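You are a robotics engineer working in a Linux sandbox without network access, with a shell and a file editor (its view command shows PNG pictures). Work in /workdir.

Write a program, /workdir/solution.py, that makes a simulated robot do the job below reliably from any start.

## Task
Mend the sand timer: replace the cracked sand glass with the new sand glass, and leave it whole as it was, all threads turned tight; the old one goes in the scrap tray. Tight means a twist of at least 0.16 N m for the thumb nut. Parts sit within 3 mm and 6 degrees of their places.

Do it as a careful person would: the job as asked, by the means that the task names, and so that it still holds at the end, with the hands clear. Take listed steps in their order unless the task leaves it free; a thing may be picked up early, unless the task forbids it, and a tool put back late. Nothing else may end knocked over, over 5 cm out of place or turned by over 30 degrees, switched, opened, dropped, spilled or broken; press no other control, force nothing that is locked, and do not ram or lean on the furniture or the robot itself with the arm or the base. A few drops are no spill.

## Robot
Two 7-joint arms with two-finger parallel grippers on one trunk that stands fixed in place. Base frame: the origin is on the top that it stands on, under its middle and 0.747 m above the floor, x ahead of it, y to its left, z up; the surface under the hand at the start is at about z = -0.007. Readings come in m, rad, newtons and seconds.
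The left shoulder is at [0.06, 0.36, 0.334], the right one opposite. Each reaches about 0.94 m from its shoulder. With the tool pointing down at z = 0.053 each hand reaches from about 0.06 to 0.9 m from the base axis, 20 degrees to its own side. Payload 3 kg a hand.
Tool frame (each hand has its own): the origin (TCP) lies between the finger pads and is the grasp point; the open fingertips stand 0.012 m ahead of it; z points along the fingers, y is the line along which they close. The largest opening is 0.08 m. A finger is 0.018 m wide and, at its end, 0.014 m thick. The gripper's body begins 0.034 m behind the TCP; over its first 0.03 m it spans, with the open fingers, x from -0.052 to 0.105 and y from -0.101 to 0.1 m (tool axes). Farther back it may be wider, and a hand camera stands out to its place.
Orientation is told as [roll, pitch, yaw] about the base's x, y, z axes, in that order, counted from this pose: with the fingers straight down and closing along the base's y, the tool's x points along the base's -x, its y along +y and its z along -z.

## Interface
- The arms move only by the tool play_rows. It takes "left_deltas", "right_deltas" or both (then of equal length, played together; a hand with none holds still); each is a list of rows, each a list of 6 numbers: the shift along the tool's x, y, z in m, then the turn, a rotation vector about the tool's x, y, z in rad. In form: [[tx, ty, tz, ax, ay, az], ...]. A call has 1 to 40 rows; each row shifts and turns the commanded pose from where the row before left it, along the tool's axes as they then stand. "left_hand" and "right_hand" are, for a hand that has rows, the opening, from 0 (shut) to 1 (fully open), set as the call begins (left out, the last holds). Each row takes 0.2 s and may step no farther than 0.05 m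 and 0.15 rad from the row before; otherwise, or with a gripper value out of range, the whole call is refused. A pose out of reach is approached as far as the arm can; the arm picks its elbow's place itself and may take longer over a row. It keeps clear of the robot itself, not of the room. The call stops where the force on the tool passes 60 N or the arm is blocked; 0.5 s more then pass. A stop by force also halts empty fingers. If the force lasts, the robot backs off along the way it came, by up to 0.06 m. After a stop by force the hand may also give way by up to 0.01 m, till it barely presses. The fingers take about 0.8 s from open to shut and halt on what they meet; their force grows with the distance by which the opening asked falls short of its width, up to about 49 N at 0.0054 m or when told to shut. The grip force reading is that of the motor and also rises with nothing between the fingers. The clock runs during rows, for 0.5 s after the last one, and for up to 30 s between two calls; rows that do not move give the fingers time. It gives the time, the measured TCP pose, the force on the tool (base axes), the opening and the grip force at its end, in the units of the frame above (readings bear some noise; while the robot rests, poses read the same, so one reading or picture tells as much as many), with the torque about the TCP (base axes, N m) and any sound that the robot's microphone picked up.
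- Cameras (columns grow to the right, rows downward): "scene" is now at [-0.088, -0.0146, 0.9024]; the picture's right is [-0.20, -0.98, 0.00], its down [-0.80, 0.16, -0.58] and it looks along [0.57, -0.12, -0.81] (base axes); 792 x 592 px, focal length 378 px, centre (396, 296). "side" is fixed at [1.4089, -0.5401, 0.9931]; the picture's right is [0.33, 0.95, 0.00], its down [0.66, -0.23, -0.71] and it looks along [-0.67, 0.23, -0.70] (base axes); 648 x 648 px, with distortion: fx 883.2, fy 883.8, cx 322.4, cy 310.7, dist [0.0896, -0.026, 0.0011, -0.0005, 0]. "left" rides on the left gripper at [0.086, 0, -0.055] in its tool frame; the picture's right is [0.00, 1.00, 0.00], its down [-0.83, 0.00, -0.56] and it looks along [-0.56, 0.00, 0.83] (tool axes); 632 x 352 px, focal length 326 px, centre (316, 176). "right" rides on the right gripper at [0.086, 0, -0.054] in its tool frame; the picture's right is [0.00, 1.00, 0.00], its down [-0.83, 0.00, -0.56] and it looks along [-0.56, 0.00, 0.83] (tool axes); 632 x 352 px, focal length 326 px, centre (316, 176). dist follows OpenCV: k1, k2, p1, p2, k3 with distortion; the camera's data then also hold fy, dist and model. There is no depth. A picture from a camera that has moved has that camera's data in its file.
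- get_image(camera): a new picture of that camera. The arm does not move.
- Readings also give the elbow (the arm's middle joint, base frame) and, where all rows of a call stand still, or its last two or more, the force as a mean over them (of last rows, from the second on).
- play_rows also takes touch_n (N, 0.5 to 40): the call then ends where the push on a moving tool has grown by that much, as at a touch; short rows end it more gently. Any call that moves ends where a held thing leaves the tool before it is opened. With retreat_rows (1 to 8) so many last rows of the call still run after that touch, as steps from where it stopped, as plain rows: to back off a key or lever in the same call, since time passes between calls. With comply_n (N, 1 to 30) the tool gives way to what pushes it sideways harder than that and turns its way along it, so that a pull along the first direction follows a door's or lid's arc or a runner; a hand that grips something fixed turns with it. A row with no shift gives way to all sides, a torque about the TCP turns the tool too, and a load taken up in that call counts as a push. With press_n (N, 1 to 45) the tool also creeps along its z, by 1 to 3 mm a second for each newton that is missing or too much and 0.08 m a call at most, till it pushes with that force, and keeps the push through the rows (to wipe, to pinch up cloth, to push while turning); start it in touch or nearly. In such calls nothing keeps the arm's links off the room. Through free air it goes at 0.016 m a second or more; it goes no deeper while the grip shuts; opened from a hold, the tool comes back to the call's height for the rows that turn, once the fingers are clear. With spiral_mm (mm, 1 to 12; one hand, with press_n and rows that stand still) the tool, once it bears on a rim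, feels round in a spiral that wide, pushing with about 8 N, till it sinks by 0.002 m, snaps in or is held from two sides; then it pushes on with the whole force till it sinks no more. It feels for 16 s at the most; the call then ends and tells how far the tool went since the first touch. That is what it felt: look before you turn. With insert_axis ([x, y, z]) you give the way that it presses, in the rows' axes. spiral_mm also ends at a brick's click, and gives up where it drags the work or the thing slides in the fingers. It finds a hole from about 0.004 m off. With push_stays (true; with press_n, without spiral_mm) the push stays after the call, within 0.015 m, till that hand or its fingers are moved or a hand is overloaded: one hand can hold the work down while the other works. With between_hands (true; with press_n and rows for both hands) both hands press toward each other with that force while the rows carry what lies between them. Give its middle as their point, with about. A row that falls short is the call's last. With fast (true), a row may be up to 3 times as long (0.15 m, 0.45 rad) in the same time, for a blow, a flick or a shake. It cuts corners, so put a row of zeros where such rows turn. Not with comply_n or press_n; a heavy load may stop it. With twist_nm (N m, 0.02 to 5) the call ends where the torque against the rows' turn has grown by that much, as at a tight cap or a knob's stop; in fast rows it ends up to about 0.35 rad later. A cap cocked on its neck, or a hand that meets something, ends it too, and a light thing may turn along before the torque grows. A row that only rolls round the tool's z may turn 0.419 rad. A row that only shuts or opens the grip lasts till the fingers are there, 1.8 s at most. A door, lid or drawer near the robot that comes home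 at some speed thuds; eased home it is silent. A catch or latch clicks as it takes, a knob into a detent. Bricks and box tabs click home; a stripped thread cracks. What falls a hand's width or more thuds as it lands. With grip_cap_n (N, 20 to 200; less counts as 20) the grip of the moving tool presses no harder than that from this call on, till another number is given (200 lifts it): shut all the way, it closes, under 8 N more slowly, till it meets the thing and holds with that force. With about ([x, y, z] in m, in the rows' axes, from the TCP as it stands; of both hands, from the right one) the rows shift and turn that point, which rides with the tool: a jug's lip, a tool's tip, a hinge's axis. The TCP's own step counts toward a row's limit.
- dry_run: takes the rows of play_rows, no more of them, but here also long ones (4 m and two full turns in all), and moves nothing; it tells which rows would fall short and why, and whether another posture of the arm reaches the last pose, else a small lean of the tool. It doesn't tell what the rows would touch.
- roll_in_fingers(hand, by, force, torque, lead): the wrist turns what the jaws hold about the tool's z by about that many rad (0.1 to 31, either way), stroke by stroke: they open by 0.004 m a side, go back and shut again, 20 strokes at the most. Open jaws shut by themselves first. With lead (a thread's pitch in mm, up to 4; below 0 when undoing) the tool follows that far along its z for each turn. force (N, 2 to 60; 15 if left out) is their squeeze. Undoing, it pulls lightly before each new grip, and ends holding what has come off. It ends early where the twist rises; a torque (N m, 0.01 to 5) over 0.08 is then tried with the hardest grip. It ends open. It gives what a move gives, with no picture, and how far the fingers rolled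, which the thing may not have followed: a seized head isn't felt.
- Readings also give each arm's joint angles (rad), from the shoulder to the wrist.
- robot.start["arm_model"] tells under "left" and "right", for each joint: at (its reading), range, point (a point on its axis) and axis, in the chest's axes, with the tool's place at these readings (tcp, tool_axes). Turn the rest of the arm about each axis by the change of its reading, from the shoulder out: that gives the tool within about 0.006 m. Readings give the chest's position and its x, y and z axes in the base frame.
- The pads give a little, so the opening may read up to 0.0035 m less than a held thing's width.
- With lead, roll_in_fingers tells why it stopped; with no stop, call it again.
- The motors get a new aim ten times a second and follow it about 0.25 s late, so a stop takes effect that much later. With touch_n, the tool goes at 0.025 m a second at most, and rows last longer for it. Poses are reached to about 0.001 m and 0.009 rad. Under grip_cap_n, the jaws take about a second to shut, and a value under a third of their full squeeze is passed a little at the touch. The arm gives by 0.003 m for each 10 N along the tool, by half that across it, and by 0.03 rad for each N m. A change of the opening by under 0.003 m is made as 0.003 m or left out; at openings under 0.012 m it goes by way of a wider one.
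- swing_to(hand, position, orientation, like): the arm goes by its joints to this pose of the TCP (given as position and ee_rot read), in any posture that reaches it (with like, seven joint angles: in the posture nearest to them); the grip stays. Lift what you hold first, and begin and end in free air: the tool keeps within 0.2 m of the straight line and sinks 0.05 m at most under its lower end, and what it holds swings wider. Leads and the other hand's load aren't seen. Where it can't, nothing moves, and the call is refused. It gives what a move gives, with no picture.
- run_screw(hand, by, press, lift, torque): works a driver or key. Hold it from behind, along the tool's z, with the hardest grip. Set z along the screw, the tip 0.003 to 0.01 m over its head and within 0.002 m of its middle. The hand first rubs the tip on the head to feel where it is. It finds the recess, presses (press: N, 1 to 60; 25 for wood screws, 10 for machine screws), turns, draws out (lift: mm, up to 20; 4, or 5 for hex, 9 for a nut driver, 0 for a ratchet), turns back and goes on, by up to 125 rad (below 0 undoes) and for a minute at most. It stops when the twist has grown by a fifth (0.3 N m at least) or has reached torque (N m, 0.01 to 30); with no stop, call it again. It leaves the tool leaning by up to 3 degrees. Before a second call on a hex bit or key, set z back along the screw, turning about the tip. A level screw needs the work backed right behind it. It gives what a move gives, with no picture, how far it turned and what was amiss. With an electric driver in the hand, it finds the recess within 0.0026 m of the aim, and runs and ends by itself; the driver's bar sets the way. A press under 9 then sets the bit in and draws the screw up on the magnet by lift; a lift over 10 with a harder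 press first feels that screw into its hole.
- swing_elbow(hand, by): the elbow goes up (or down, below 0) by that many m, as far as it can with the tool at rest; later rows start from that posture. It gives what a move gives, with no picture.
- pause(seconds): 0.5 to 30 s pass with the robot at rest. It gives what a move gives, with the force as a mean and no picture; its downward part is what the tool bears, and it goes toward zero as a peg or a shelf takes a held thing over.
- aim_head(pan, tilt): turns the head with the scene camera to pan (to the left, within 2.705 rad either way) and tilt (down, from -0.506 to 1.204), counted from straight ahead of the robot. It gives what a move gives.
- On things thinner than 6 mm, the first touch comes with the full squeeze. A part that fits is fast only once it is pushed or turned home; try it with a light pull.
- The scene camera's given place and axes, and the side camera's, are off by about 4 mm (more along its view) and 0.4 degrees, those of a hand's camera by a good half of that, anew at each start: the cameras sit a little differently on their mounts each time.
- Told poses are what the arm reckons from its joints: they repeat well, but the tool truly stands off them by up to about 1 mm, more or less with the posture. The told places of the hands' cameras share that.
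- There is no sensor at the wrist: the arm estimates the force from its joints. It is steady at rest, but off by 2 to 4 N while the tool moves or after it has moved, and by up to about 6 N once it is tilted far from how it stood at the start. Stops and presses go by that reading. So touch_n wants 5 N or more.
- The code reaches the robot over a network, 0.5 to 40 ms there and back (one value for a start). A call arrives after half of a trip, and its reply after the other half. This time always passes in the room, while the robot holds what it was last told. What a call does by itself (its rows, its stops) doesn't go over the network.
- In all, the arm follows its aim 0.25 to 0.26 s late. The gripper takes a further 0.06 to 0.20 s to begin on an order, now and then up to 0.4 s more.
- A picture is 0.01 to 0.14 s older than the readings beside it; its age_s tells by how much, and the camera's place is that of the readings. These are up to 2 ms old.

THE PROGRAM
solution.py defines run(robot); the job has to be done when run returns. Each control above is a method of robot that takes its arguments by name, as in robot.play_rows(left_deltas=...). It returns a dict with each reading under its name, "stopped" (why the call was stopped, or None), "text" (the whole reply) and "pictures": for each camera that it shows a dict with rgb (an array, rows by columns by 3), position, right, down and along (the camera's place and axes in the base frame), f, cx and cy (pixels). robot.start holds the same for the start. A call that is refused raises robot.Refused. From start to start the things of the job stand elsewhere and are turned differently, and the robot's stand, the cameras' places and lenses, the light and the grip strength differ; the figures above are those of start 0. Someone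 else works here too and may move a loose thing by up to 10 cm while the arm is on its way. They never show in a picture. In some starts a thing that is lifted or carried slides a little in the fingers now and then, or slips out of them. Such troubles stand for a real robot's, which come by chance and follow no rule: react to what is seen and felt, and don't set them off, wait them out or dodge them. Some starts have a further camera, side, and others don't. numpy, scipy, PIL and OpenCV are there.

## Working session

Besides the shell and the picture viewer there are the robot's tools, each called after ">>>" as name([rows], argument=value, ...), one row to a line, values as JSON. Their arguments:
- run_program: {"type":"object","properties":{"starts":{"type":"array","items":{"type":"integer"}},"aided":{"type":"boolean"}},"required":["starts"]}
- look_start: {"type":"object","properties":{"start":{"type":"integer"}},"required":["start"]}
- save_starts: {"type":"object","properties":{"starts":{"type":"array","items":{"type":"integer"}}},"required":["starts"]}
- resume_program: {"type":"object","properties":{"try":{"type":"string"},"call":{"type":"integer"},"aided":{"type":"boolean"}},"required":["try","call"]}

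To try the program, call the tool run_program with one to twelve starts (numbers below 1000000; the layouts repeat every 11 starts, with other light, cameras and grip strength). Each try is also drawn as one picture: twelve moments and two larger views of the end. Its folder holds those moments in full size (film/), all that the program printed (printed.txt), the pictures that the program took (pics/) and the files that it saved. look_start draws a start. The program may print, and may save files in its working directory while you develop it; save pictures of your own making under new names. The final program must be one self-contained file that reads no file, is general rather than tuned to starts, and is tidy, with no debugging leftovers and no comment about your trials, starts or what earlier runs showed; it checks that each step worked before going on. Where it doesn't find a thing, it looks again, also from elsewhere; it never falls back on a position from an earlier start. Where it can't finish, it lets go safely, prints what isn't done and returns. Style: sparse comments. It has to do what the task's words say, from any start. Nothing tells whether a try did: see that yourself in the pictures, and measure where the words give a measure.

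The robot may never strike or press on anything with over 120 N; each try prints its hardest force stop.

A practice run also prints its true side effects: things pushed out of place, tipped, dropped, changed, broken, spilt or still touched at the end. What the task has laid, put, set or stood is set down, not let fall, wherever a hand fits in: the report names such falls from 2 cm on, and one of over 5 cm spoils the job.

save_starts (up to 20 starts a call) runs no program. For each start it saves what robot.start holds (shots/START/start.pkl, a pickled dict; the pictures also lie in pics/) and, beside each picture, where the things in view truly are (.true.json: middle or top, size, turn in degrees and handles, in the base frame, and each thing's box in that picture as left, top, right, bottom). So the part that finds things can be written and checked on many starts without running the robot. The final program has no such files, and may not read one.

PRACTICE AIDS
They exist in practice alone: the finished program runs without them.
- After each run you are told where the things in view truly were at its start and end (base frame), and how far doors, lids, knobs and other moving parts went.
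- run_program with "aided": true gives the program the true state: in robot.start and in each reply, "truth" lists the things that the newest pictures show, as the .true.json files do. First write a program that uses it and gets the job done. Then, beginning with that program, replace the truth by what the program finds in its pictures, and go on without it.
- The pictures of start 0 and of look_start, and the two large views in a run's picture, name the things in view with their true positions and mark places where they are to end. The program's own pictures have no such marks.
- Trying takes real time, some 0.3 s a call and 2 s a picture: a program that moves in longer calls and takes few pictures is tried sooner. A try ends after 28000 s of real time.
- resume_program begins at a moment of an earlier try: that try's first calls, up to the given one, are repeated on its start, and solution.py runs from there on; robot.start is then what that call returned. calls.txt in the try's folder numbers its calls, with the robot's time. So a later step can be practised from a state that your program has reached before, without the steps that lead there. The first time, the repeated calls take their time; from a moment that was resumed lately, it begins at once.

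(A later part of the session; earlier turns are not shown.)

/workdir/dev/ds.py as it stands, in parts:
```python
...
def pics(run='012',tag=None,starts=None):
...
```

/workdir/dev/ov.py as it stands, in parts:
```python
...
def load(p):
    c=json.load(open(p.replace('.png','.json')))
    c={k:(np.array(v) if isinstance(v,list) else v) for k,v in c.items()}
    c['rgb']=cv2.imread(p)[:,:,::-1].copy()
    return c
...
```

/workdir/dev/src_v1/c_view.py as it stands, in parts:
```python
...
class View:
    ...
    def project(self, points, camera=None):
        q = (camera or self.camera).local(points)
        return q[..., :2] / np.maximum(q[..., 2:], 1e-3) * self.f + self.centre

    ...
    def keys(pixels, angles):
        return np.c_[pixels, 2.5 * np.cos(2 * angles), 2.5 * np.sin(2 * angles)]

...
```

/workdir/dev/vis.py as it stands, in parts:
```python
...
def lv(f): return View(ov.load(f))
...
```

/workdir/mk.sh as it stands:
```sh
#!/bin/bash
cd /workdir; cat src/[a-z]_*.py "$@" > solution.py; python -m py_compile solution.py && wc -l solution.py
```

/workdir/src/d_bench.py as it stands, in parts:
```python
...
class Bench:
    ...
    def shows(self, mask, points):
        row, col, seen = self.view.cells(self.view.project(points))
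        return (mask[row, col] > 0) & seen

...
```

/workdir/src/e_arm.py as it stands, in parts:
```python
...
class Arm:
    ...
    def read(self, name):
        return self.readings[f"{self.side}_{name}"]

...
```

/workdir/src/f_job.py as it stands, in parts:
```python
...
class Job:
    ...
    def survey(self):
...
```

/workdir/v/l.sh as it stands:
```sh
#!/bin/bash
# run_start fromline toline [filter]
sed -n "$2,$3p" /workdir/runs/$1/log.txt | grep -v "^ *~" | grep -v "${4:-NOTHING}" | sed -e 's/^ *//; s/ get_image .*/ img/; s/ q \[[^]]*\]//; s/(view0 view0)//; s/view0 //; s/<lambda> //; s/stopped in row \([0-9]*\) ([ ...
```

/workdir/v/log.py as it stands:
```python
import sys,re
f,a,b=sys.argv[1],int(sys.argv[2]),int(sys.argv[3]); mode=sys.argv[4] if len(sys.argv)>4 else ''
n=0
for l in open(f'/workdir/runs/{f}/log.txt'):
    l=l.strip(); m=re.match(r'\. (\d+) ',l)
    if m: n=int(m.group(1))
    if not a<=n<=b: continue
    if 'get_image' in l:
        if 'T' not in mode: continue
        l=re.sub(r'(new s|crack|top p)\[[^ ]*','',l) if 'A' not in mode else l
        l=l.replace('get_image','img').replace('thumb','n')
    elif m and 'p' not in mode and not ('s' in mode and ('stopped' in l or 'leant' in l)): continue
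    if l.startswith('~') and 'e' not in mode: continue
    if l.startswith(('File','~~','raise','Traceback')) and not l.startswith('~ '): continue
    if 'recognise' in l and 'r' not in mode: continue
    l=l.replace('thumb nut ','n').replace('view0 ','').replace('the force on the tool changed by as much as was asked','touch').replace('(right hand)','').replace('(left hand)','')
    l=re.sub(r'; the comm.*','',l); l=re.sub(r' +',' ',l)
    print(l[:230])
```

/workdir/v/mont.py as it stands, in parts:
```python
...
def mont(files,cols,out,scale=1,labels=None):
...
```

```bash
cd /workdir && ls shots/0 shots/0/pics; python -c "
import json
for f in ['shots/0/pics/000_scene.true.json']:
    d=json.load(open(f))
    print(type(d))
    for t in (d if isinstance(d,list) else d.get('things',d)): print(t)
"; cat runs/020_start*/printed.txt | head -60; sed -n 90,220p dev/g_nuts_single.py
```

```text
shots/0:
pics
start.pkl

shots/0/pics:
000_left.json
000_left.png
000_left.true.json
000_right.json
000_right.png
000_right.true.json
000_scene.json
000_scene.png
000_scene.true.json
000_side.json
000_side.png
000_side.true.json
<class 'dict'>
{'name': 'timer frame', 'centre': [0.501, -0.275, 0.078], 'size': [0.116, 0.116, 0.17], 'yaw': 107.0, 'tilt': 0, 'foot_top_z': [-0.007, 0.164], 'box': [426, 274, 467, 314]}
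{'name': 'new sand glass', 'centre': [0.351, 0.007, 0.059], 'size': [0.047, 0.047, 0.116], 'yaw': 42.0, 'tilt': 0, 'foot_top_z': [0.001, 0.117], 'box': [344, 335, 366, 367]}
{'name': 'top plate', 'centre': [0.501, -0.275, 0.157], 'size': [0.115, 0.115, 0.026], 'yaw': 107.0, 'tilt': 0, 'foot_top_z': [0.144, 0.17], 'box': [430, 249, 474, 284]}
{'name': 'thumb nut', 'centre': [0.458, -0.288, 0.164], 'size': [0.024, 0.023, 0.02], 'yaw': 107.0, 'tilt': 0, 'foot_top_z': [0.154, 0.174], 'box': [457, 269, 467, 280]}
{'name': 'thumb nut', 'centre': [0.534, -0.306, 0.164], 'size': [0.024, 0.023, 0.02], 'yaw': 107.0, 'tilt': 0, 'foot_top_z': [0.154, 0.174], 'box': [455, 246, 465, 257]}
{'name': 'thumb nut', 'centre': [0.511, -0.232, 0.164], 'size': [0.024, 0.023, 0.02], 'yaw': 107.0, 'tilt': 0, 'foot_top_z': [0.154, 0.174], 'box': [430, 257, 440, 268]}
{'name': 'cracked sand glass', 'centre': [0.501, -0.275, 0.081], 'size': [0.047, 0.047, 0.116], 'yaw': 107.0, 'tilt': 0, 'foot_top_z': [0.023, 0.139], 'box': [439, 282, 456, 297]}
{'name': 'scrap tray', 'top': [0.726, -0.397, -0.003], 'size': [0.104, 0.164], 'yaw': 141.0}
{'name': 'timer leaflet', 'centre': [0.331, -0.377, 0.126], 'size': [0.42, 0.193, 0.265], 'yaw': 131.0, 'tilt': 0, 'foot_top_z': [-0.007, 0.259], 'box': [426, 240, 587, 420]}
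Mishap: the cracked glass can't be gripped
Mishap: the cracked glass can't be gripped
Mishap: the cracked glass can't be gripped
Mishap: the cracked glass can't be gripped
Mishap: the cracked glass can't be gripped
Mishap: the cup can't be gripped
Mishap: the cup can't be gripped
Mishap: the cup can't be gripped
Mishap: the cup can't be gripped
Mishap: the cup can't be gripped
Mishap: the cup can't be gripped
Mishap: the cup can't be gripped
FAILED 620 902.4 Trouble("the cup can't be gripped") ~^^^^^^^^^^^^^^^
done 962 calls 1386.2 s
Mishap: thumb nut 1 can't be gripped
Mishap: there is no room for the thumb nut 3
Mishap: there is no room for the thumb nut 3
Mishap: there is no room for the thumb nut 3
Mishap: there is no room for the thumb nut 3
Mishap: there is no room for the thumb nut 3
Mishap: there is no room for the thumb nut 3
Mishap: there is no room for the thumb nut 3
FAILED 336 504.4 Trouble('there is no room for the thumb nut 3') ~^^^^^^^^^^^^^^^
Mishap: there is no room for the top plate
Mishap: there is no room for the top plate
Mishap: there is no room for the top plate
Mishap: there is no room for the top plate
Mishap: there is no room for the top plate
Mishap: there is no room for the top plate
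Mishap: there is no room for the top plate
FAILED 356 549.3 Trouble('there is no room for the top plate') ~^^^^^^^^^^^^^^^
Mishap: there is no room for the top plate
Mishap: there is no room for the top plate
Mishap: there is no room for the top plate
Mishap: there is no room for the top plate
Mishap: there is no room for the top plate
Mishap: there is no room for the top plate
Mishap: there is no room for the top plate
FAILED 358 525.9 Trouble('there is no room for the top plate') ~^^^^^^^^^^^^^^^
        if self.recognise(self.look(), self.frame) and np.linalg.norm(self.frame.pose.p - before.p) < 0.003:
            arm.shift(UP * 0.025, 3)
            return True
        arm.shift(-UP * 0.008, 4)
        self.let_go()
        self.frame.pose, self.fitted[nut] = before, rise
        return False

    def screw_on(self, nut):
        """Start a nut on its stud and run it down to just short of its seat."""
        arm, frame = self.arm, self.frame
        self.pinpoint(frame, lambda: arm.twisted(frame.pose.apply(nut.seat + UP * (0.035 + nut.grip)), Arm.TWIST))
        score, held = self.gauge()
        if score > nut.sure and np.linalg.norm(held.p - arm.held.p) > 0.001:
            arm.held = held
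        hand = upright(frame.pose.apply(nut.seat + UP * THREAD), arm.aim.yaw + arm.held.yaw) @ arm.held.inverse()
        arm.move(hand.nudged([0, 0, 0.007, 0, 0, 0]), 0.01, 0.0005)
        if arm.lower(hand.nudged([0, 0, -0.003, 0, 0, 0])) > 0.0055:
            raise Trouble(f"{nut.name} doesn't go onto its stud")
        arm.shift(0.0006 * self.inward(nut) - 2 * GIVE * UP)
        self.fitted[nut], arm.load = THREAD, None
        self.turn_nut(nut, -STROKE, about=arm.held.p)
        for count in range(14):
            swing, rise = self.regrip(nut, Arm.TWIST)
            self.fitted[nut] -= swing / TURN * PITCH
            if abs(rise - self.fitted[nut]) > 0.0008:
                self.fitted[nut] = rise
            if count > 3 and rise > THREAD - PITCH:
                break
            angle = min(STROKE, (self.fitted[nut] / PITCH - 0.15) * 12 // 1 * TURN / 12)
            if angle <= 0:
                return arm.shift(UP * 0.045, 3)
            self.grip_nut(nut)
            self.turn_nut(nut, -angle)
        raise Trouble(f"{nut.name} doesn't run down its thread")

    def seat_nut(self, nut):
        """Turn a nut on in small steps till the timer comes along; ends with the nut in the grip."""
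        arm, step = self.arm, TURN / 24
        for _ in range(5):
            self.grip_nut(nut)
            while arm.twist(arm.aim) > 0.6 - Arm.TWIST:
                self.turn_nut(nut, -step, rate=0.14)
                if self.follow(nut, [self.look()]) < -0.4 * step:
                    return
            self.regrip(nut, Arm.TWIST)
        raise Trouble(f"{nut.name} doesn't reach its seat")

    def brace(self, nut, force, lean, tip=0.0):
        """Bear down on a gripped nut and toward the middle, which gives all the timer's feet a hold on the table."""
        arm = self.arm
        arm.ease()
        idle = arm.read("ft_force")[2]
        arm.shift(-UP * 0.005)
        felt = np.clip(arm.read("ft_force")[2] - idle, 10, 18)
        arm.shift(-UP * 0.005 * (force / felt - 1))
        turn = np.cross(UP, self.inward(nut)) * tip
        arm.play([np.r_[lean * self.inward(nut) @ arm.aim.R, turn @ arm.aim.R] / 2] * 2 + [arm.STILL])

    def tighten(self, nut, share=0.45, lean=0.005, tip=0.0, run_up=0.75, through=0.49, rate=0.415, **options):
        """The timer is too light to bear the whole twist at rest, so the nut is turned home with a run-up."""
        arm = self.arm
        self.reach_nut(nut, Arm.TWIST - 0.6)
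        self.seat_nut(nut)
        self.brace(nut, min(share * arm.read("gripper_force"), 50 * share), lean, tip)
        arm.roll(run_up, rate=0.2)
        arm.roll(-run_up - through, rate=rate, **options)
        arm.ease()
        arm.move(upright(arm.aim.p, arm.aim.yaw))
        gain = through + self.follow(nut, [self.look()])
        self.fitted[nut] = 0.0
        arm.jaws(nut.opening)
        arm.shift(UP * 0.045, 3)
        return gain
```

View /workdir/start0/pics/000_side.png

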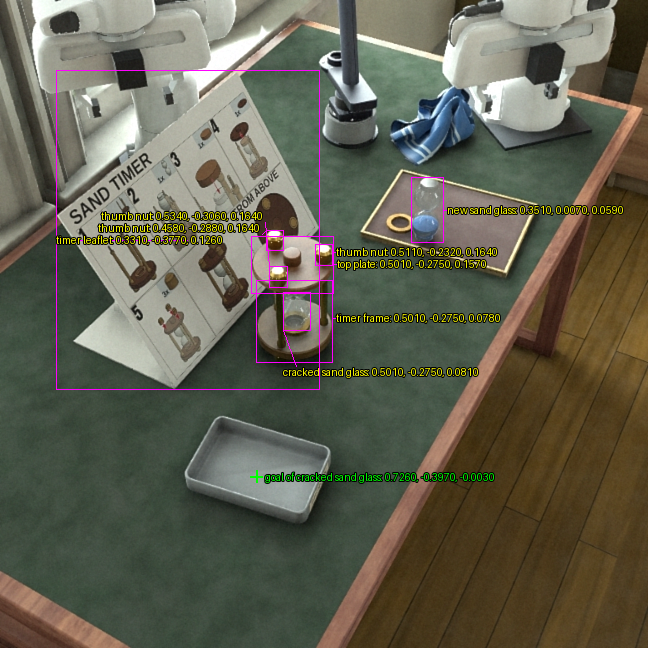

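```bash
cd /workdir && python -c "
import json,glob
seen={}
for f in glob.glob('runs/0[12]*_start*/pics.json'):
    for p in json.load(open(f)):
        for t in p['truth'] or []:
            seen.setdefault(t['name'],t)
for f in glob.glob('shots/*/pics/*.true.json'):
    for t in json.load(open(f)).get('things',[]): seen.setdefault(t['name'],t)
for k,v in seen.items(): print(v)
"; python -c "
import json
d=json.load(open('/workdir/shots/0/pics/000_scene.true.json')); print(d.keys())"; ls runs/020_start2/pics | head -12; cat dev/ds.py dev/ov.py | head -60; cat v/mont.py
```

```text
{'name': 'timer frame', 'centre': [0.501, -0.275, 0.078], 'size': [0.116, 0.116, 0.17], 'yaw': 107.0, 'tilt': 0, 'foot_top_z': [-0.007, 0.164]}
{'name': 'new sand glass', 'centre': [0.351, 0.007, 0.059], 'size': [0.047, 0.047, 0.116], 'yaw': 42.0, 'tilt': 0, 'foot_top_z': [0.001, 0.117]}
{'name': 'top plate', 'centre': [0.501, -0.275, 0.157], 'size': [0.115, 0.115, 0.026], 'yaw': 107.0, 'tilt': 0, 'foot_top_z': [0.144, 0.17]}
{'name': 'thumb nut', 'centre': [0.458, -0.288, 0.164], 'size': [0.024, 0.023, 0.02], 'yaw': 107.0, 'tilt': 0, 'foot_top_z': [0.154, 0.174]}
{'name': 'cracked sand glass', 'centre': [0.501, -0.275, 0.081], 'size': [0.047, 0.047, 0.116], 'yaw': 107.0, 'tilt': 0, 'foot_top_z': [0.023, 0.139]}
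{'name': 'scrap tray', 'top': [0.726, -0.397, -0.003], 'size': [0.104, 0.164], 'yaw': 141.0}
{'name': 'timer leaflet', 'centre': [0.331, -0.377, 0.126], 'size': [0.42, 0.193, 0.265], 'yaw': 131.0, 'tilt': 0, 'foot_top_z': [-0.007, 0.259]}
{'name': 'spares board', 'centre': [0.322, 0.069, 0.0], 'size': [0.2, 0.26, 0.014], 'yaw': 137.0, 'tilt': 0, 'foot_top_z': [-0.007, 0.007]}
{'name': 'polishing cloth', 'centre': [0.352, 0.603, 0.023], 'corners': [[0.416, 0.62, 0.018], [0.336, 0.697, 0.004], [0.261, 0.565, 0.007], [0.354, 0.474, -0.003]], 'top_z': 0.081, 'own_corners': [[0.367, 0.587, -0.003], [0.336, 0.697, 0.004], [0.325, 0.545, 0.049], [0.323, 0.487, -0.003]], 'lies_open': 0.19}
{'name': 'cork cup', 'centre': [0.445, -0.198, 0.142], 'size': [0.048, 0.048, 0.011], 'yaw': 115.0, 'tilt': 0, 'foot_top_z': [0.137, 0.148]}
dict_keys(['time_s', 'things'])
000_left.json
000_left.png
000_right.json
000_right.png
000_scene.json
000_scene.png
000_side.json
000_side.png
004_scene.json
004_scene.png
011_left.json
011_left.png
import json,glob,os
def pics(run='012',tag=None,starts=None):
    out=[]
    for d in sorted(glob.glob(f'/workdir/runs/{run}_start*'),key=lambda d:int(d.split('start')[1])):
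        s=int(d.split('start')[1])
        if starts and s not in starts: continue
        if not os.path.exists(d+'/truth.json'): continue
        T=json.load(open(d+'/truth.json'))
        F=sorted([f for f in glob.glob(d+'/pics/*.png') if not os.path.basename(f).startswith('000')],key=lambda f:int(os.path.basename(f).split('_')[0]))
        for f,t in zip(F,T.values()):
            if tag and t['tag'] not in (tag if isinstance(tag,(list,tuple)) else [tag]): continue
            out.append((s,f,t))
    return out
import cv2,json,numpy as np
def load(p):
    c=json.load(open(p.replace('.png','.json')))
    c={k:(np.array(v) if isinstance(v,list) else v) for k,v in c.items()}
    c['rgb']=cv2.imread(p)[:,:,::-1].copy()
    return c
def proj(c,P):
    d=np.asarray(P)-c['position']
    z=d@c['along']
    return np.stack([c['cx']+c['f']*(d@c['right'])/z,c['cy']+c['f']*(d@c['down'])/z],-1)
def ray(c,u,v):
    return c['along']+c['right']*(u-c['cx'])/c['f']+c['down']*(v-c['cy'])/c['f']
def at_z(c,u,v,z):
    r=ray(c,u,v); return c['position']+r*(z-c['position'][2])/r[2]
def zoom(c,box,s,grid=10):
    x0,y0,x1,y1=box
    im=cv2.resize(c['rgb'][y0:y1,x0:x1,::-1],None,fx=s,fy=s,interpolation=cv2.INTER_CUBIC)
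    return im
import sys,cv2,numpy as np
def mont(files,cols,out,scale=1,labels=None):
    ims=[cv2.imread(f) if isinstance(f,str) else f for f in files]
    ims=[cv2.resize(i,None,fx=scale,fy=scale,interpolation=cv2.INTER_AREA if scale<1 else cv2.INTER_CUBIC) for i in ims]
    h=max(i.shape[0] for i in ims);w=max(i.shape[1] for i in ims)
    rows=(len(ims)+cols-1)//cols
    M=np.zeros((rows*h,cols*w,3),np.uint8)
    for k,i in enumerate(ims):
        M[k//cols*h:k//cols*h+i.shape[0],k%cols*w:k%cols*w+i.shape[1]]=i
        t=labels[k] if labels else str(k)
        cv2.putText(M,t,(k%cols*w+4,k//cols*h+16),0,0.5,(0,255,255),1)
    cv2.imwrite(out,M)
if __name__=='__main__':
    out,cols,scale=sys.argv[1],int(sys.argv[2]),float(sys.argv[3])
    fs=sys.argv[4:]
    mont(fs,cols,out,scale,[f[-26:] for f in fs])
```

```bash
cd /workdir && for d in runs/012_start* runs/020_start*; do echo $d $(ls $d/pics/*scene.png | xargs -n1 basename); done; cat > /tmp/a.py <<'E'
exec(open('/workdir/dev/vis.py').read())
fs=[sorted(glob.glob(f'/workdir/runs/012_start{s}/pics/*scene.png'))[1] for s in (0,1,2,14,4,5,6,7,8,9,10,18)]
mont(fs,4,'/tmp/m.png',0.6,[f.split('/')[3] for f in fs])
E
python /tmp/a.py
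```

```text
runs/012_start0
runs/012_start1
runs/012_start10
runs/012_start14
runs/012_start18
runs/012_start2
runs/012_start4
runs/012_start5
runs/012_start6
runs/012_start7
runs/012_start8
runs/012_start9
runs/020_start0 000_scene.png 004_scene.png 573_scene.png
runs/020_start1 000_scene.png 004_scene.png
runs/020_start2 000_scene.png 004_scene.png
runs/020_start3 000_scene.png 004_scene.png
runs/020_start7 000_scene.png 004_scene.pngls: cannot access 'runs/012_start0/pics/*scene.png': No such file or directory
basename: missing operand
Try 'basename --help' for more information.
ls: cannot access 'runs/012_start1/pics/*scene.png': No such file or directory
basename: missing operand
Try 'basename --help' for more information.
ls: cannot access 'runs/012_start10/pics/*scene.png': No such file or directory
basename: missing operand
Try 'basename --help' for more information.
ls: cannot access 'runs/012_start14/pics/*scene.png': No such file or directory
basename: missing operand
Try 'basename --help' for more information.
ls: cannot access 'runs/012_start18/pics/*scene.png': No such file or directory
basename: missing operand
Try 'basename --help' for more information.
ls: cannot access 'runs/012_start2/pics/*scene.png': No such file or directory
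basename: missing operand
Try 'basename --help' for more information.
ls: cannot access 'runs/012_start4/pics/*scene.png': No such file or directory
basename: missing operand
Try 'basename --help' for more information.
ls: cannot access 'runs/012_start5/pics/*scene.png': No such file or directory
basename: missing operand
Try 'basename --help' for more information.
ls: cannot access 'runs/012_start6/pics/*scene.png': No such file or directory
basename: missing operand
Try 'basename --help' for more information.
ls: cannot access 'runs/012_start7/pics/*scene.png': No such file or directory
basename: missing operand
Try 'basename --help' for more information.
ls: cannot access 'runs/012_start8/pics/*scene.png': No such file or directory
basename: missing operand
Try 'basename --help' for more information.
ls: cannot access 'runs/012_start9/pics/*scene.png': No such file or directory
basename: missing operand
Try 'basename --help' for more information.
Traceback (most recent call last):
  File "/tmp/a.py", line 2, in <module>
    fs=[sorted(glob.glob(f'/workdir/runs/012_start{s}/pics/*scene.png'))[1] for s in (0,1,2,14,4,5,6,7,8,9,10,18)]
        ~~~~~~~~~~~~~~~~~~~~~~~~~~~~~~~~~~~~~~~~~~~~~~~~~~~~~~~~~~~~~~~~^^^
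IndexError: list index out of range
```

View /tmp/m.png

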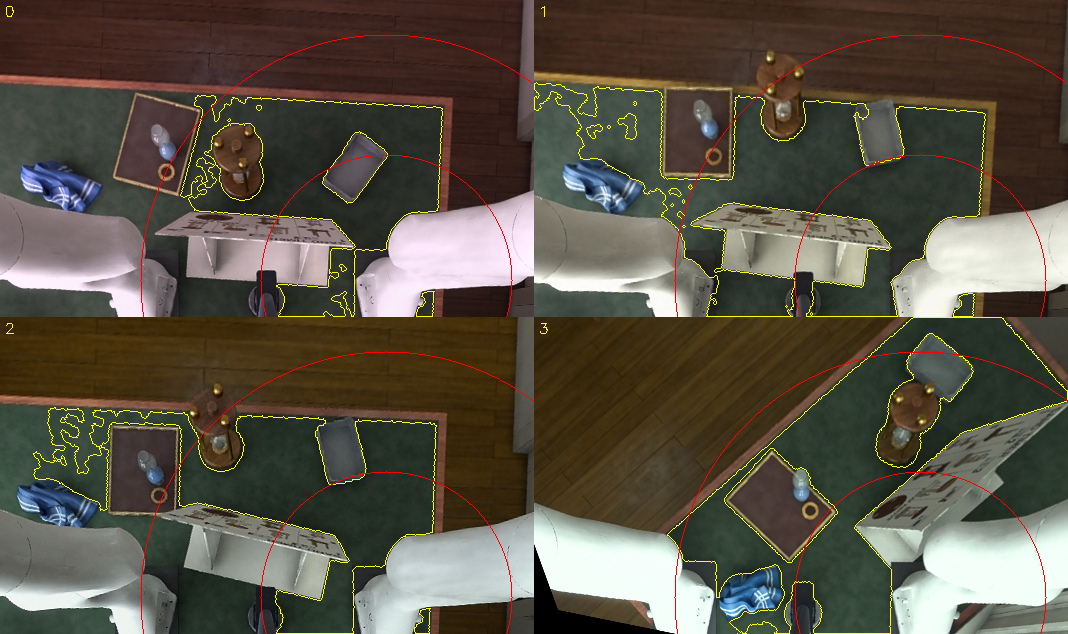

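```bash
cd /workdir && cat > /tmp/m.py <<'E'
def main(job):
    job.survey()
E
./mk.sh dev/tail.py /tmp/m.py; python v/log.py 020_start2 0 60 sT | cut -c1-200 | head -60
```

```text
1354 solution.py
> survey
. 3 img scene timer[363,70,81]y110 n[321,55,166]y110 n[398,41,166]y110 n[371,114,166]y110 
= spot_from_afar scrap tray -> [386.9,-257.5,-1.3]y54.1
= spot_from_afar new glass -> [432.4,288.3,-0.7]y0.0
> calibrate
> seek timer
. 8 img left timer[363,70,81]y110 n[321,55,166]y110 n[398,41,166]y110 n[371,114,166]y110 
. 12 img left timer[363,70,81]y110 n[321,55,166]y110 n[398,41,166]y110 n[371,114,166]y110 
. 14 img left timer[363,70,81]y110 n[321,55,166]y110 n[398,41,166]y110 n[371,114,166]y110 
. 16 img left timer[363,70,81]y110 n[321,55,166]y110 n[398,41,166]y110 n[371,114,166]y110 
. 19 t48 l 17 [-0.1,0.1,30.4] 0.00 uch_n=5 > p [363.6,70.4,184.3] [-0.1,0.1,151.8] F [-0.5,0.2,1.9] q [1.28,-0.14,-0.53] o0.0 g38 stopped in row 7 : touch
. 20 t49 l 12 [-0.0,0.0,20.2] 0.00 uch_n=5 > p [363.6,70.5,184.3] [-0.1,0.1,151.8] F [0.2,-0.2,0.8] q [1.28,-0.14,-0.53] o0.0 g38 stopped in row 3 : touch
= lower [364.0,70.3,164.1]y0.0 -> 0.02021
= feel_table [364.0,70.3,-8.9]y79.8 -> -0.0047
> take n1
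> unscrew n1
. 26 img left timer[363,70,81]y110 n[321,55,166]y110 n[398,41,166]y110 n[371,114,166]y110 
. 28 img left timer[363,70,81]y110 n[321,55,166]y110 n[398,41,166]y110 n[371,114,166]y110 
= pinpoint timer <lambda> -> (view0) [363.7,70.5,-4.7]y79.8 ERR[0.7,0.5,-0.4]y-0.2 t0
= nut_rise n1 (view0) -> 0.0002215
= lower [371.7,114.8,172.8]y141.8 -> 0.0012
. 36 img left timer[364,71,81]y109 n[321,56,166]y109 n[398,41,166]y109 n[372,115,167]y20 
. 38 img left timer[364,71,81]y109 n[321,56,166]y109 n[398,41,166]y109 n[372,115,167]y20 
= follow n1 (view0) -> -0.01131 s0.73 rise 0.75 nut [372.5,115.5,157.0]y79.1 ERR[0.1,0.3,-0.4]y0.1 t0
= nut_rise n1 (view0) -> 0.0009447
. 44 img left timer[364,71,81]y109 n[321,56,166]y109 n[398,41,166]y109 n[372,115,168]y-70 
. 46 img left timer[364,71,81]y109 n[321,56,166]y109 n[398,41,166]y109 n[372,115,168]y-70 
= follow n1 (view0) -> -0.001966 s0.72 rise 1.50 nut [372.8,115.5,157.8]y79.0 ERR[0.2,0.3,-0.4]y0.0 t0
= nut_rise n1 (view0) -> 0.001537
. 52 img left timer[364,71,81]y108 n[321,57,166]y108 n[398,41,166]y108 n[373,115,168]y-161 
. 54 img left timer[364,71,81]y108 n[321,57,166]y108 n[398,41,166]y108 n[373,115,168]y-161 
= follow n1 (view0) -> -0.007443 s0.73 rise 2.25 nut [373.4,115.6,158.5]y78.6 ERR[0.5,0.5,-0.4]y0.6 t0
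= nut_rise n1 (view0) -> 0.002446
. 60 img left timer[365,72,81]y108 n[322,58,166]y108 n[398,41,166]y108 n[374,116,169]y110 
```

>>> run_program(starts=[4,5,6,8,9,10], aided=true)

```text
start 4: the program ran to its end; ended at 6 s after 3 calls; force stops 0; side effects: none; picture: runs/021_start4/film.png
truly, at the start (base frame, m): timer frame middle [0.36, 0.055, 0.083], turned 123.0 degrees; new sand glass middle [0.419, 0.228, 0.064], turned 56.0 degrees; top plate middle [0.36, 0.054, 0.161], turned 123.0 degrees; thumb nut middle [0.322, 0.03, 0.168], turned 123.0 degrees; thumb nut middle [0.4, 0.034, 0.168], turned 123.0 degrees; thumb nut middle [0.357, 0.099, 0.168], turned 123.0 degrees; cracked sand glass middle [0.36, 0.055, 0.086], turned 123.0 degrees; scrap tray top [0.414, -0.284, 0.002], turned 112.0 degrees; scrap tray middle [0.414, -0.284, 0.013], turned 112.0 degrees; spares board middle [0.439, 0.283, 0.005], turned 97.0 degrees
truly, at the end (base frame, m): timer frame middle [0.36, 0.055, 0.083], turned 123.0 degrees; new sand glass middle [0.419, 0.228, 0.064], turned 56.0 degrees; top plate middle [0.36, 0.054, 0.161], turned 123.0 degrees; thumb nut middle [0.322, 0.03, 0.168], turned 123.0 degrees; thumb nut middle [0.4, 0.034, 0.168], turned 123.0 degrees; thumb nut middle [0.357, 0.099, 0.168], turned 123.0 degrees; cracked sand glass middle [0.36, 0.055, 0.086], turned 123.0 degrees; scrap tray top [0.414, -0.284, 0.002], turned 112.0 degrees
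done 3 calls 5.5 s

start 5: the program ran to its end; ended at 6 s after 3 calls; force stops 0; side effects: none; picture: runs/021_start5/film.png
truly, at the start (base frame, m): timer frame middle [0.472, -0.207, 0.081], turned 170.0 degrees; new sand glass middle [0.343, 0.012, 0.061], turned 110.0 degrees; top plate middle [0.472, -0.207, 0.159], turned 170.0 degrees; thumb nut middle [0.465, -0.252, 0.166], turned 170.0 degrees; thumb nut middle [0.514, -0.191, 0.166], turned 170.0 degrees; thumb nut middle [0.437, -0.178, 0.166], turned 170.0 degrees; cracked sand glass middle [0.472, -0.207, 0.083], turned 170.0 degrees; scrap tray top [0.754, -0.347, -0.001], turned 108.0 degrees; timer leaflet middle [0.278, -0.292, 0.128], turned 137.0 degrees; spares board middle [0.354, 0.063, 0.002], turned 112.0 degrees
truly, at the end (base frame, m): timer frame middle [0.472, -0.207, 0.081], turned 170.0 degrees; new sand glass middle [0.343, 0.012, 0.061], turned 110.0 degrees; top plate middle [0.472, -0.207, 0.159], turned 170.0 degrees; thumb nut middle [0.465, -0.252, 0.166], turned 170.0 degrees; thumb nut middle [0.514, -0.191, 0.166], turned 170.0 degrees; thumb nut middle [0.437, -0.178, 0.166], turned 170.0 degrees; cracked sand glass middle [0.472, -0.207, 0.083], turned 170.0 degrees; scrap tray top [0.754, -0.347, -0.001], turned 108.0 degrees
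done 3 calls 6.2 s

start 6: the program ran to its end; ended at 6 s after 3 calls; force stops 0; side effects: none; picture: runs/021_start6/film.png
truly, at the start (base frame, m): timer frame middle [0.425, -0.062, 0.077], turned 112.0 degrees; new sand glass middle [0.54, 0.219, 0.058], turned 4.0 degrees; top plate middle [0.425, -0.062, 0.155], turned 112.0 degrees; thumb nut middle [0.383, -0.079, 0.162], turned 112.0 degrees; thumb nut middle [0.46, -0.089, 0.162], turned 112.0 degrees; thumb nut middle [0.431, -0.017, 0.162], turned 112.0 degrees; cracked sand glass middle [0.425, -0.062, 0.08], turned 112.0 degrees; scrap tray top [0.502, -0.276, -0.004], turned 67.0 degrees; scrap tray middle [0.502, -0.276, 0.007], turned 67.0 degrees; spares board middle [0.516, 0.294, -0.001], turned 82.0 degrees; timer leaflet middle [0.192, 0.068, 0.125], turned 81.0 degrees
truly, at the end (base frame, m): timer frame middle [0.425, -0.062, 0.077], turned 112.0 degrees; new sand glass middle [0.54, 0.219, 0.058], turned 4.0 degrees; top plate middle [0.425, -0.062, 0.155], turned 112.0 degrees; thumb nut middle [0.383, -0.079, 0.162], turned 112.0 degrees; thumb nut middle [0.46, -0.089, 0.162], turned 112.0 degrees; thumb nut middle [0.431, -0.017, 0.162], turned 112.0 degrees; cracked sand glass middle [0.425, -0.062, 0.08], turned 112.0 degrees; scrap tray top [0.502, -0.276, -0.004], turned 67.0 degrees; polishing cloth middle [0.359, 0.565, 0.019], its own corners [[0.374, 0.549, -0.007], [0.343, 0.658, 0.0], [0.332, 0.507, 0.044], [0.33, 0.448, -0.007]], 19% lying open
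done 3 calls 6.1 s

start 8: the program ran to its end; ended at 6 s after 3 calls; force stops 0; side effects: none; picture: runs/021_start8/film.png
truly, at the start (base frame, m): timer frame middle [0.498, -0.215, 0.075], turned 59.0 degrees; new sand glass middle [0.362, -0.012, 0.056], turned -26.0 degrees; top plate middle [0.498, -0.215, 0.154], turned 59.0 degrees; thumb nut middle [0.459, -0.192, 0.161], turned 59.0 degrees; thumb nut middle [0.497, -0.26, 0.161], turned 59.0 degrees; thumb nut middle [0.537, -0.193, 0.161], turned 59.0 degrees; cracked sand glass middle [0.498, -0.215, 0.078], turned 59.0 degrees; scrap tray top [0.661, -0.448, -0.006], turned 126.0 degrees; timer leaflet middle [0.249, -0.305, 0.123], turned 130.0 degrees; scrap tray middle [0.661, -0.448, 0.005], turned 126.0 degrees
truly, at the end (base frame, m): timer frame middle [0.498, -0.215, 0.075], turned 59.0 degrees; new sand glass middle [0.362, -0.012, 0.056], turned -26.0 degrees; top plate middle [0.498, -0.215, 0.154], turned 59.0 degrees; thumb nut middle [0.459, -0.192, 0.161], turned 59.0 degrees; thumb nut middle [0.497, -0.26, 0.161], turned 59.0 degrees; thumb nut middle [0.537, -0.193, 0.161], turned 59.0 degrees; cracked sand glass middle [0.498, -0.215, 0.078], turned 59.0 degrees; scrap tray top [0.661, -0.448, -0.006], turned 126.0 degrees
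done 3 calls 5.7 s

start 9: the program ran to its end; ended at 5 s after 3 calls; force stops 0; side effects: none; picture: runs/021_start9/film.png
truly, at the start (base frame, m): timer frame middle [0.448, -0.053, 0.076], turned 48.0 degrees; new sand glass middle [0.372, 0.283, 0.057], turned 82.0 degrees; top plate middle [0.448, -0.053, 0.154], turned 48.0 degrees; thumb nut middle [0.415, -0.023, 0.161], turned 48.0 degrees; thumb nut middle [0.439, -0.097, 0.161], turned 48.0 degrees; thumb nut middle [0.491, -0.039, 0.161], turned 48.0 degrees; cracked sand glass middle [0.448, -0.053, 0.079], turned 48.0 degrees; scrap tray top [0.517, -0.245, -0.005], turned 63.0 degrees; scrap tray middle [0.517, -0.245, 0.006], turned 63.0 degrees
truly, at the end (base frame, m): timer frame middle [0.448, -0.053, 0.076], turned 48.0 degrees; new sand glass middle [0.372, 0.283, 0.057], turned 82.0 degrees; top plate middle [0.448, -0.053, 0.154], turned 48.0 degrees; thumb nut middle [0.415, -0.023, 0.161], turned 48.0 degrees; thumb nut middle [0.439, -0.097, 0.161], turned 48.0 degrees; thumb nut middle [0.491, -0.039, 0.161], turned 48.0 degrees; cracked sand glass middle [0.448, -0.053, 0.079], turned 48.0 degrees; scrap tray top [0.517, -0.245, -0.005], turned 63.0 degrees
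done 3 calls 5.3 s

start 10: the program ran to its end; ended at 6 s after 3 calls; force stops 0; side effects: none; picture: runs/021_start10/film.png
truly, at the start (base frame, m): timer frame middle [0.503, 0.062, 0.079], turned 133.0 degrees; new sand glass middle [0.433, 0.357, 0.06], turned 76.0 degrees; top plate middle [0.503, 0.062, 0.157], turned 133.0 degrees; thumb nut middle [0.47, 0.031, 0.164], turned 133.0 degrees; thumb nut middle [0.546, 0.049, 0.164], turned 133.0 degrees; thumb nut middle [0.493, 0.106, 0.164], turned 133.0 degrees; cracked sand glass middle [0.503, 0.062, 0.082], turned 133.0 degrees; scrap tray top [0.514, -0.151, -0.002], turned 130.0 degrees; scrap tray middle [0.514, -0.151, 0.009], turned 130.0 degrees
truly, at the end (base frame, m): timer frame middle [0.503, 0.062, 0.079], turned 133.0 degrees; new sand glass middle [0.433, 0.357, 0.06], turned 76.0 degrees; top plate middle [0.503, 0.062, 0.157], turned 133.0 degrees; thumb nut middle [0.47, 0.031, 0.164], turned 133.0 degrees; thumb nut middle [0.546, 0.049, 0.164], turned 133.0 degrees; thumb nut middle [0.493, 0.106, 0.164], turned 133.0 degrees; cracked sand glass middle [0.503, 0.062, 0.082], turned 133.0 degrees; scrap tray top [0.514, -0.151, -0.002], turned 130.0 degrees
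done 3 calls 6.0 s
```

```bash
cd /workdir && cat > dev/surv.py <<'E'
exec(open('/workdir/dev/vis.py').read())
class Fake:
    Refused=Exception
    def __init__(s,n):
        s.start=pickle.load(open(f'/workdir/shots/{n}/start.pkl','rb'))
def surveyed(n,f=None):
    f=f or sorted(glob.glob(f'/workdir/runs/02[01]_start{n}/pics/004_scene.png'))[0]
    job=Job(Fake(n%11)); job.retire=lambda a:None; job.head_view=lambda pan=None: lv(f)
    job.survey(); return job
PX=400
def topview(job,ext=(0.0,0.95,-0.75,0.65)):
    xs=np.arange(ext[1],ext[0],-1/PX); ys=np.arange(ext[3],ext[2],-1/PX)
    P=np.stack(np.meshgrid(xs,ys,[job.bench.z],indexing='ij'),-1)[:,:,0]
    u=job.bench.view.project(P).astype(np.float32)
    im=cv2.remap(job.bench.view.rgb[:,:,::-1],u[...,0],u[...,1],cv2.INTER_LINEAR)
    px=lambda p:(int((ext[3]-p[1])*PX),int((ext[1]-p[0])*PX))
    return np.ascontiguousarray(im),P,px
def outl(im,m,c):
    cv2.drawContours(im,cv2.findContours(np.uint8(m),cv2.RETR_LIST,cv2.CHAIN_APPROX_NONE)[0],-1,c,1)
E
cat > /tmp/a.py <<'E'
exec(open('/workdir/dev/surv.py').read())
ims=[];S=(1,4,5,6,8,9,10)
for n in S:
    job=surveyed(n); im,P,px=topview(job); b=job.bench
    outl(im,b.shows(b.top,P),(0,255,255))
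    i,j=np.moveaxis(np.rint((P[...,:2]-b.CORNER)/b.CELL).astype(int),-1,0)
    outl(im,b.heights[i,j]>0.04,(255,0,255))
    for a in job.arms:
        for r in (0.3,0.74): cv2.circle(im,px(a.shoulder),int(r*PX),(0,0,255) if a.sign<0 else (255,128,0),1)
    ims.append(im)
mont(ims,3,'/tmp/m.png',1,list(map(str,S)))
E
python /tmp/a.py
```

```text
(no output)
```

View /tmp/m.png

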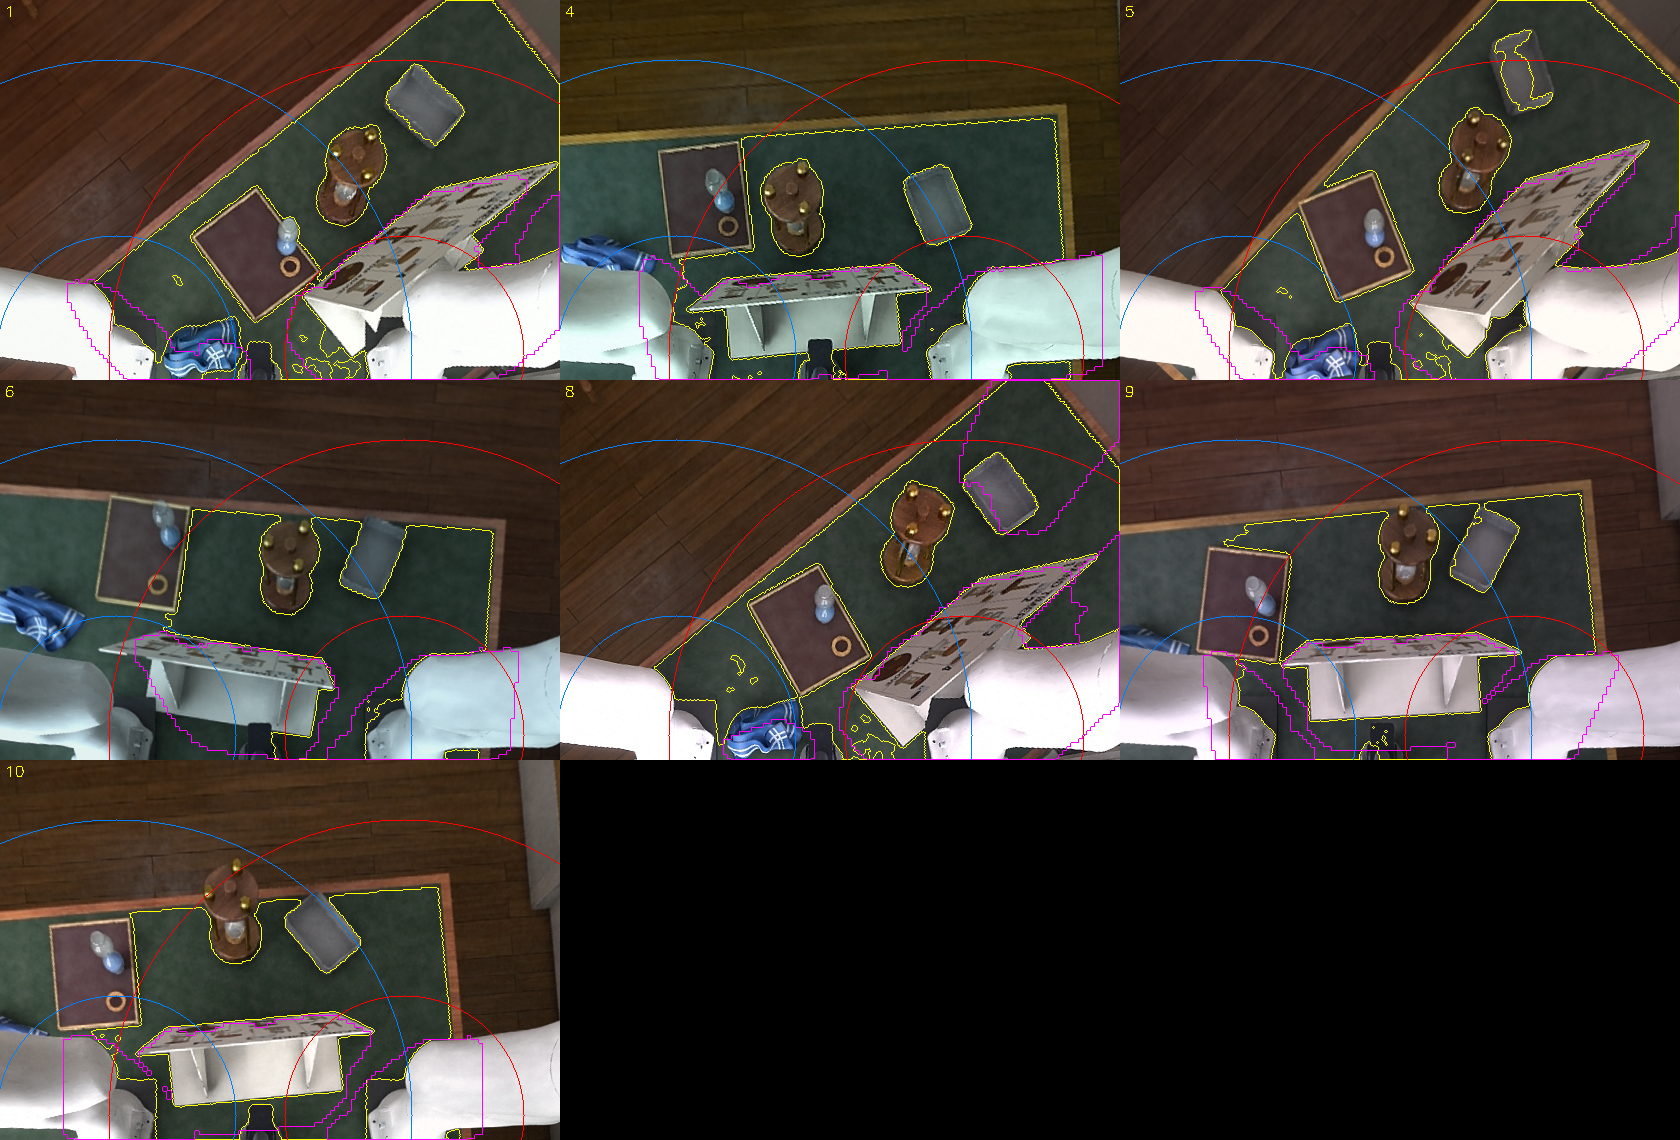

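```bash
cd /workdir && cat > v/moved.py <<'E'
import json,glob,sys,numpy as np
for f in sorted(glob.glob(f'runs/{sys.argv[1]}_start*/pics.json')):
    last={}; out=[]
    P=json.load(open(f))
    for p in P:
        for t in p['truth'] or []:
            if t['name'] in ('thumb nut',): continue
            c=np.array(t.get('centre') or t.get('top'))
            if t['name'] in last:
                d=c-last[t['name']][1]
                if np.hypot(*d[:2])>0.015 and (abs(d[2])<0.003 and t['name'][:5] not in ('top p','crack','cork ') or c[2]<0.02 and abs(d[2])<0.003 or 'tray' in t['name']): out.append(f"{t['name']} {last[t['name']][0]}-{p['n']} {(d*1000).round()[:2]}")
            last[t['name']]=(p['n'],c)
    print(f.split('/')[1],P[-1]['n'] if P else 0,out)
E
python v/moved.py '01[0-9]'; python v/moved.py 020;  grep -n "gripped" runs/020_start2/log.txt | head -3; grep -n "> unscrew" runs/020_start2/log.txt
```

```text
013_start0 3 []
013_start3 5 []
014_start0 144 []
014_start3 305 ['timer frame 280-285 [-1. 43.]', 'timer frame 285-294 [56. 23.]', 'timer frame 294-303 [ 30. -54.]']
015_start0 72 ['timer frame 36-52 [-30.  23.]']
015_start1 141 ['timer frame 47-64 [-32.  14.]', 'timer frame 85-101 [ -9. -21.]', 'timer frame 113-124 [-15.  14.]', 'timer frame 124-141 [ 47. -31.]']
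015_start2 92 ['timer frame 37-54 [-28.  10.]', 'timer frame 76-92 [-13. -26.]']
015_start4 127 ['timer frame 37-53 [-37.  15.]', 'timer frame 74-90 [-15. -23.]', 'timer frame 112-127 [ 24. -10.]']
015_start5 16 []
015_start6 124 ['timer frame 36-51 [-32.  20.]', 'timer frame 72-87 [-21. -21.]', 'timer frame 109-124 [ 17. -13.]']
015_start8 85 ['timer frame 36-51 [-2. 39.]', 'timer frame 70-85 [-33.   9.]']
015_start9 111 ['timer frame 38-54 [ 0. 36.]', 'timer frame 75-91 [-33.   9.]']
016_start3 36 []
017_start1 141 ['timer frame 89-98 [19.  5.]', 'timer frame 132-141 [-14.  -8.]']
017_start2 134 ['timer frame 125-134 [16.  2.]']
017_start4 131 ['timer frame 46-54 [-15.   5.]', 'timer frame 84-93 [22.  4.]']
017_start5 140 ['timer frame 47-55 [-2. 21.]', 'timer frame 116-124 [-12.  24.]', 'timer frame 131-140 [  9. -16.]']
017_start8 138 ['timer frame 84-93 [-19.  -3.]']
018_start0 164 []
018_start4 145 []
018_start5 154 []
019_start5 5 []
020_start0 617 ['timer frame 424-435 [ 9. 20.]']
020_start1 961 ['timer frame 760-762 [ -1. -17.]', 'new sand glass 760-762 [ -2. -16.]', 'timer frame 770-781 [-15.  13.]', 'new sand glass 770-781 [-17.  12.]']
020_start2 323 ['timer frame 84-86 [16. 10.]']
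020_start3 338 ['timer frame 126-134 [-20.  60.]', 'timer frame 232-240 [ 73. -27.]']
020_start7 341 ['timer frame 230-239 [  2. -19.]']
44: > unscrew thumb nut 1
187: > unscrew thumb nut 1
288: > unscrew thumb nut 2
493: > unscrew thumb nut 3
```

```bash
cd /workdir && W=190 v/l.sh 020_start2 145 200; python v/log.py 020_start2 74 100 T | grep img | cut -c1-160
```

```text
72 _hand=0 [376.5,115.5,178.8] [0.0,0.1,142.4] F [-1.6,-0.9,0.2] o23.1 g49
73 [376.5,115.5,178.8] [0.0,0.2,142.4] F [-2.4,-0.2,3.0] o23.1 g49
74 [376.5,115.8,179.7] [0.0,0.0,52.4] F [2.4,1.8,3.4] o23.1 g49
75 _hand=0.3625 [377.0,115.7,182.6] [0.0,0.0,52.1] F [-0.4,-0.1,0.8] o29.1 g0
. 76 img
77 [376.5,115.9,183.5] [0.0,-0.1,142.1] F [-0.9,-1.2,1.3] o29.1 g0
. 78 img
= follow n1 -> -0.01626 s0.71 rise 4.50 nut [377.2,116.6,160.8]y76.0 ERR[0.4,-0.1,-0.4]y0.0 t0
= nut_rise n1 -> 0.004898 
79 [378.2,117.0,180.8] [0.0,-0.1,142.3] F [-0.5,-1.7,0.1] o29.1 g0
80 _hand=0 [378.0,116.5,180.8] [0.0,-0.1,142.3] F [-1.2,-3.4,0.5] o22.3 g49
81 [378.0,116.6,180.5] [-0.1,-0.1,142.3] F [-2.7,2.5,6.4] o22.3 g49
82 [378.3,116.5,181.5] [-0.2,-0.1,52.4] F [0.1,-0.1,5.7] o22.2 g49
83 _hand=0.3625 [378.3,117.0,184.8] [-0.2,-0.1,52.4] F [-1.4,0.4,-0.2] o29.3 g1
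. 84 img
85 [378.8,116.6,185.0] [0.0,-0.2,142.6] F [-0.1,-1.8,1.6] o29.1 g0
. 86 img
= follow n1 -> 0.01562 s0.12 rise 5.25 nut [377.4,120.7,161.6]y76.9 ERR[-15.8,-10.1,-0.4]y22.9 t0
= nut_rise n1 -> 0.005151 
87 [378.5,120.8,181.8] [0.0,-0.2,142.8] F [-1.5,-0.7,1.0] o29.1 g0
88 _hand=0 [378.5,120.7,181.8] [0.0,-0.2,142.8] F [-1.2,-0.8,1.4] o0.0 g35
89 [379.3,120.6,185.9] [0.0,-0.1,142.8] F [0.1,0.0,-0.1] o0.0 g35
90 _hand=0.0875 [379.0,120.5,184.8] [0.0,-0.1,142.8] F [0.7,0.3,-0.9] o6.0 g0
91 [379.4,120.5,230.3] [0.0,-0.1,142.8] F [-0.1,-2.1,0.3] o6.0 g0
> take n1
> unscrew n1
92 _hand=0.3625 [379.4,120.5,230.3] [0.0,-0.1,142.8] F [-0.1,-2.3,0.7] o29.0 g0
. 93 swing_to left [0.65,-0.29,-0.01,2.68,-0.00,0.75,-3.15]
94 [377.7,120.6,226.8] [0.1,0.1,-127.0] F [-0.7,-0.8,0.3] o29.0 g0
95 [376.5,120.6,223.3] [0.0,0.1,-127.1] F [0.1,-0.8,-0.1] o29.0 g0
. 96 img
= recognise timer -> False s0.11 [367.2,76.9,-4.7]y76.9
= recognise timer 0.04 -> True s0.71 [383.6,87.1,-4.7]y54.0
97 [409.8,123.4,223.1] [-0.1,0.1,-123.9] F [-2.3,-1.3,-0.1] o29.0 g0
. 98 img
. 76 img left timer[366,73,81]y106 n[323,60,166]y106 n[398,41,166]y106 n[377,116,171]y-71 
. 78 img left timer[366,73,81]y106 n[323,60,166]y106 n[398,41,166]y106 n[377,116,171]y-71 
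. 84 img left timer[367,77,81]y107 n[324,64,166]y107 n[400,46,166]y107 n[377,120,171]y-161 
. 86 img left timer[383,87,81]y84 n[339,92,166]y84 n[402,46,166]y84 n[410,123,171]y94 
. 96 img left timer[383,87,81]y84 n[339,92,166]y84 n[402,46,166]y84 n[410,123,171]y94 
. 98 img left timer[383,87,81]y84 n[339,92,166]y84 n[402,46,166]y84 n[410,123,171]y94 
. 100 img left timer[383,87,81]y84 n[339,92,166]y84 n[402,46,166]y84 n[410,123,171]y94 
```

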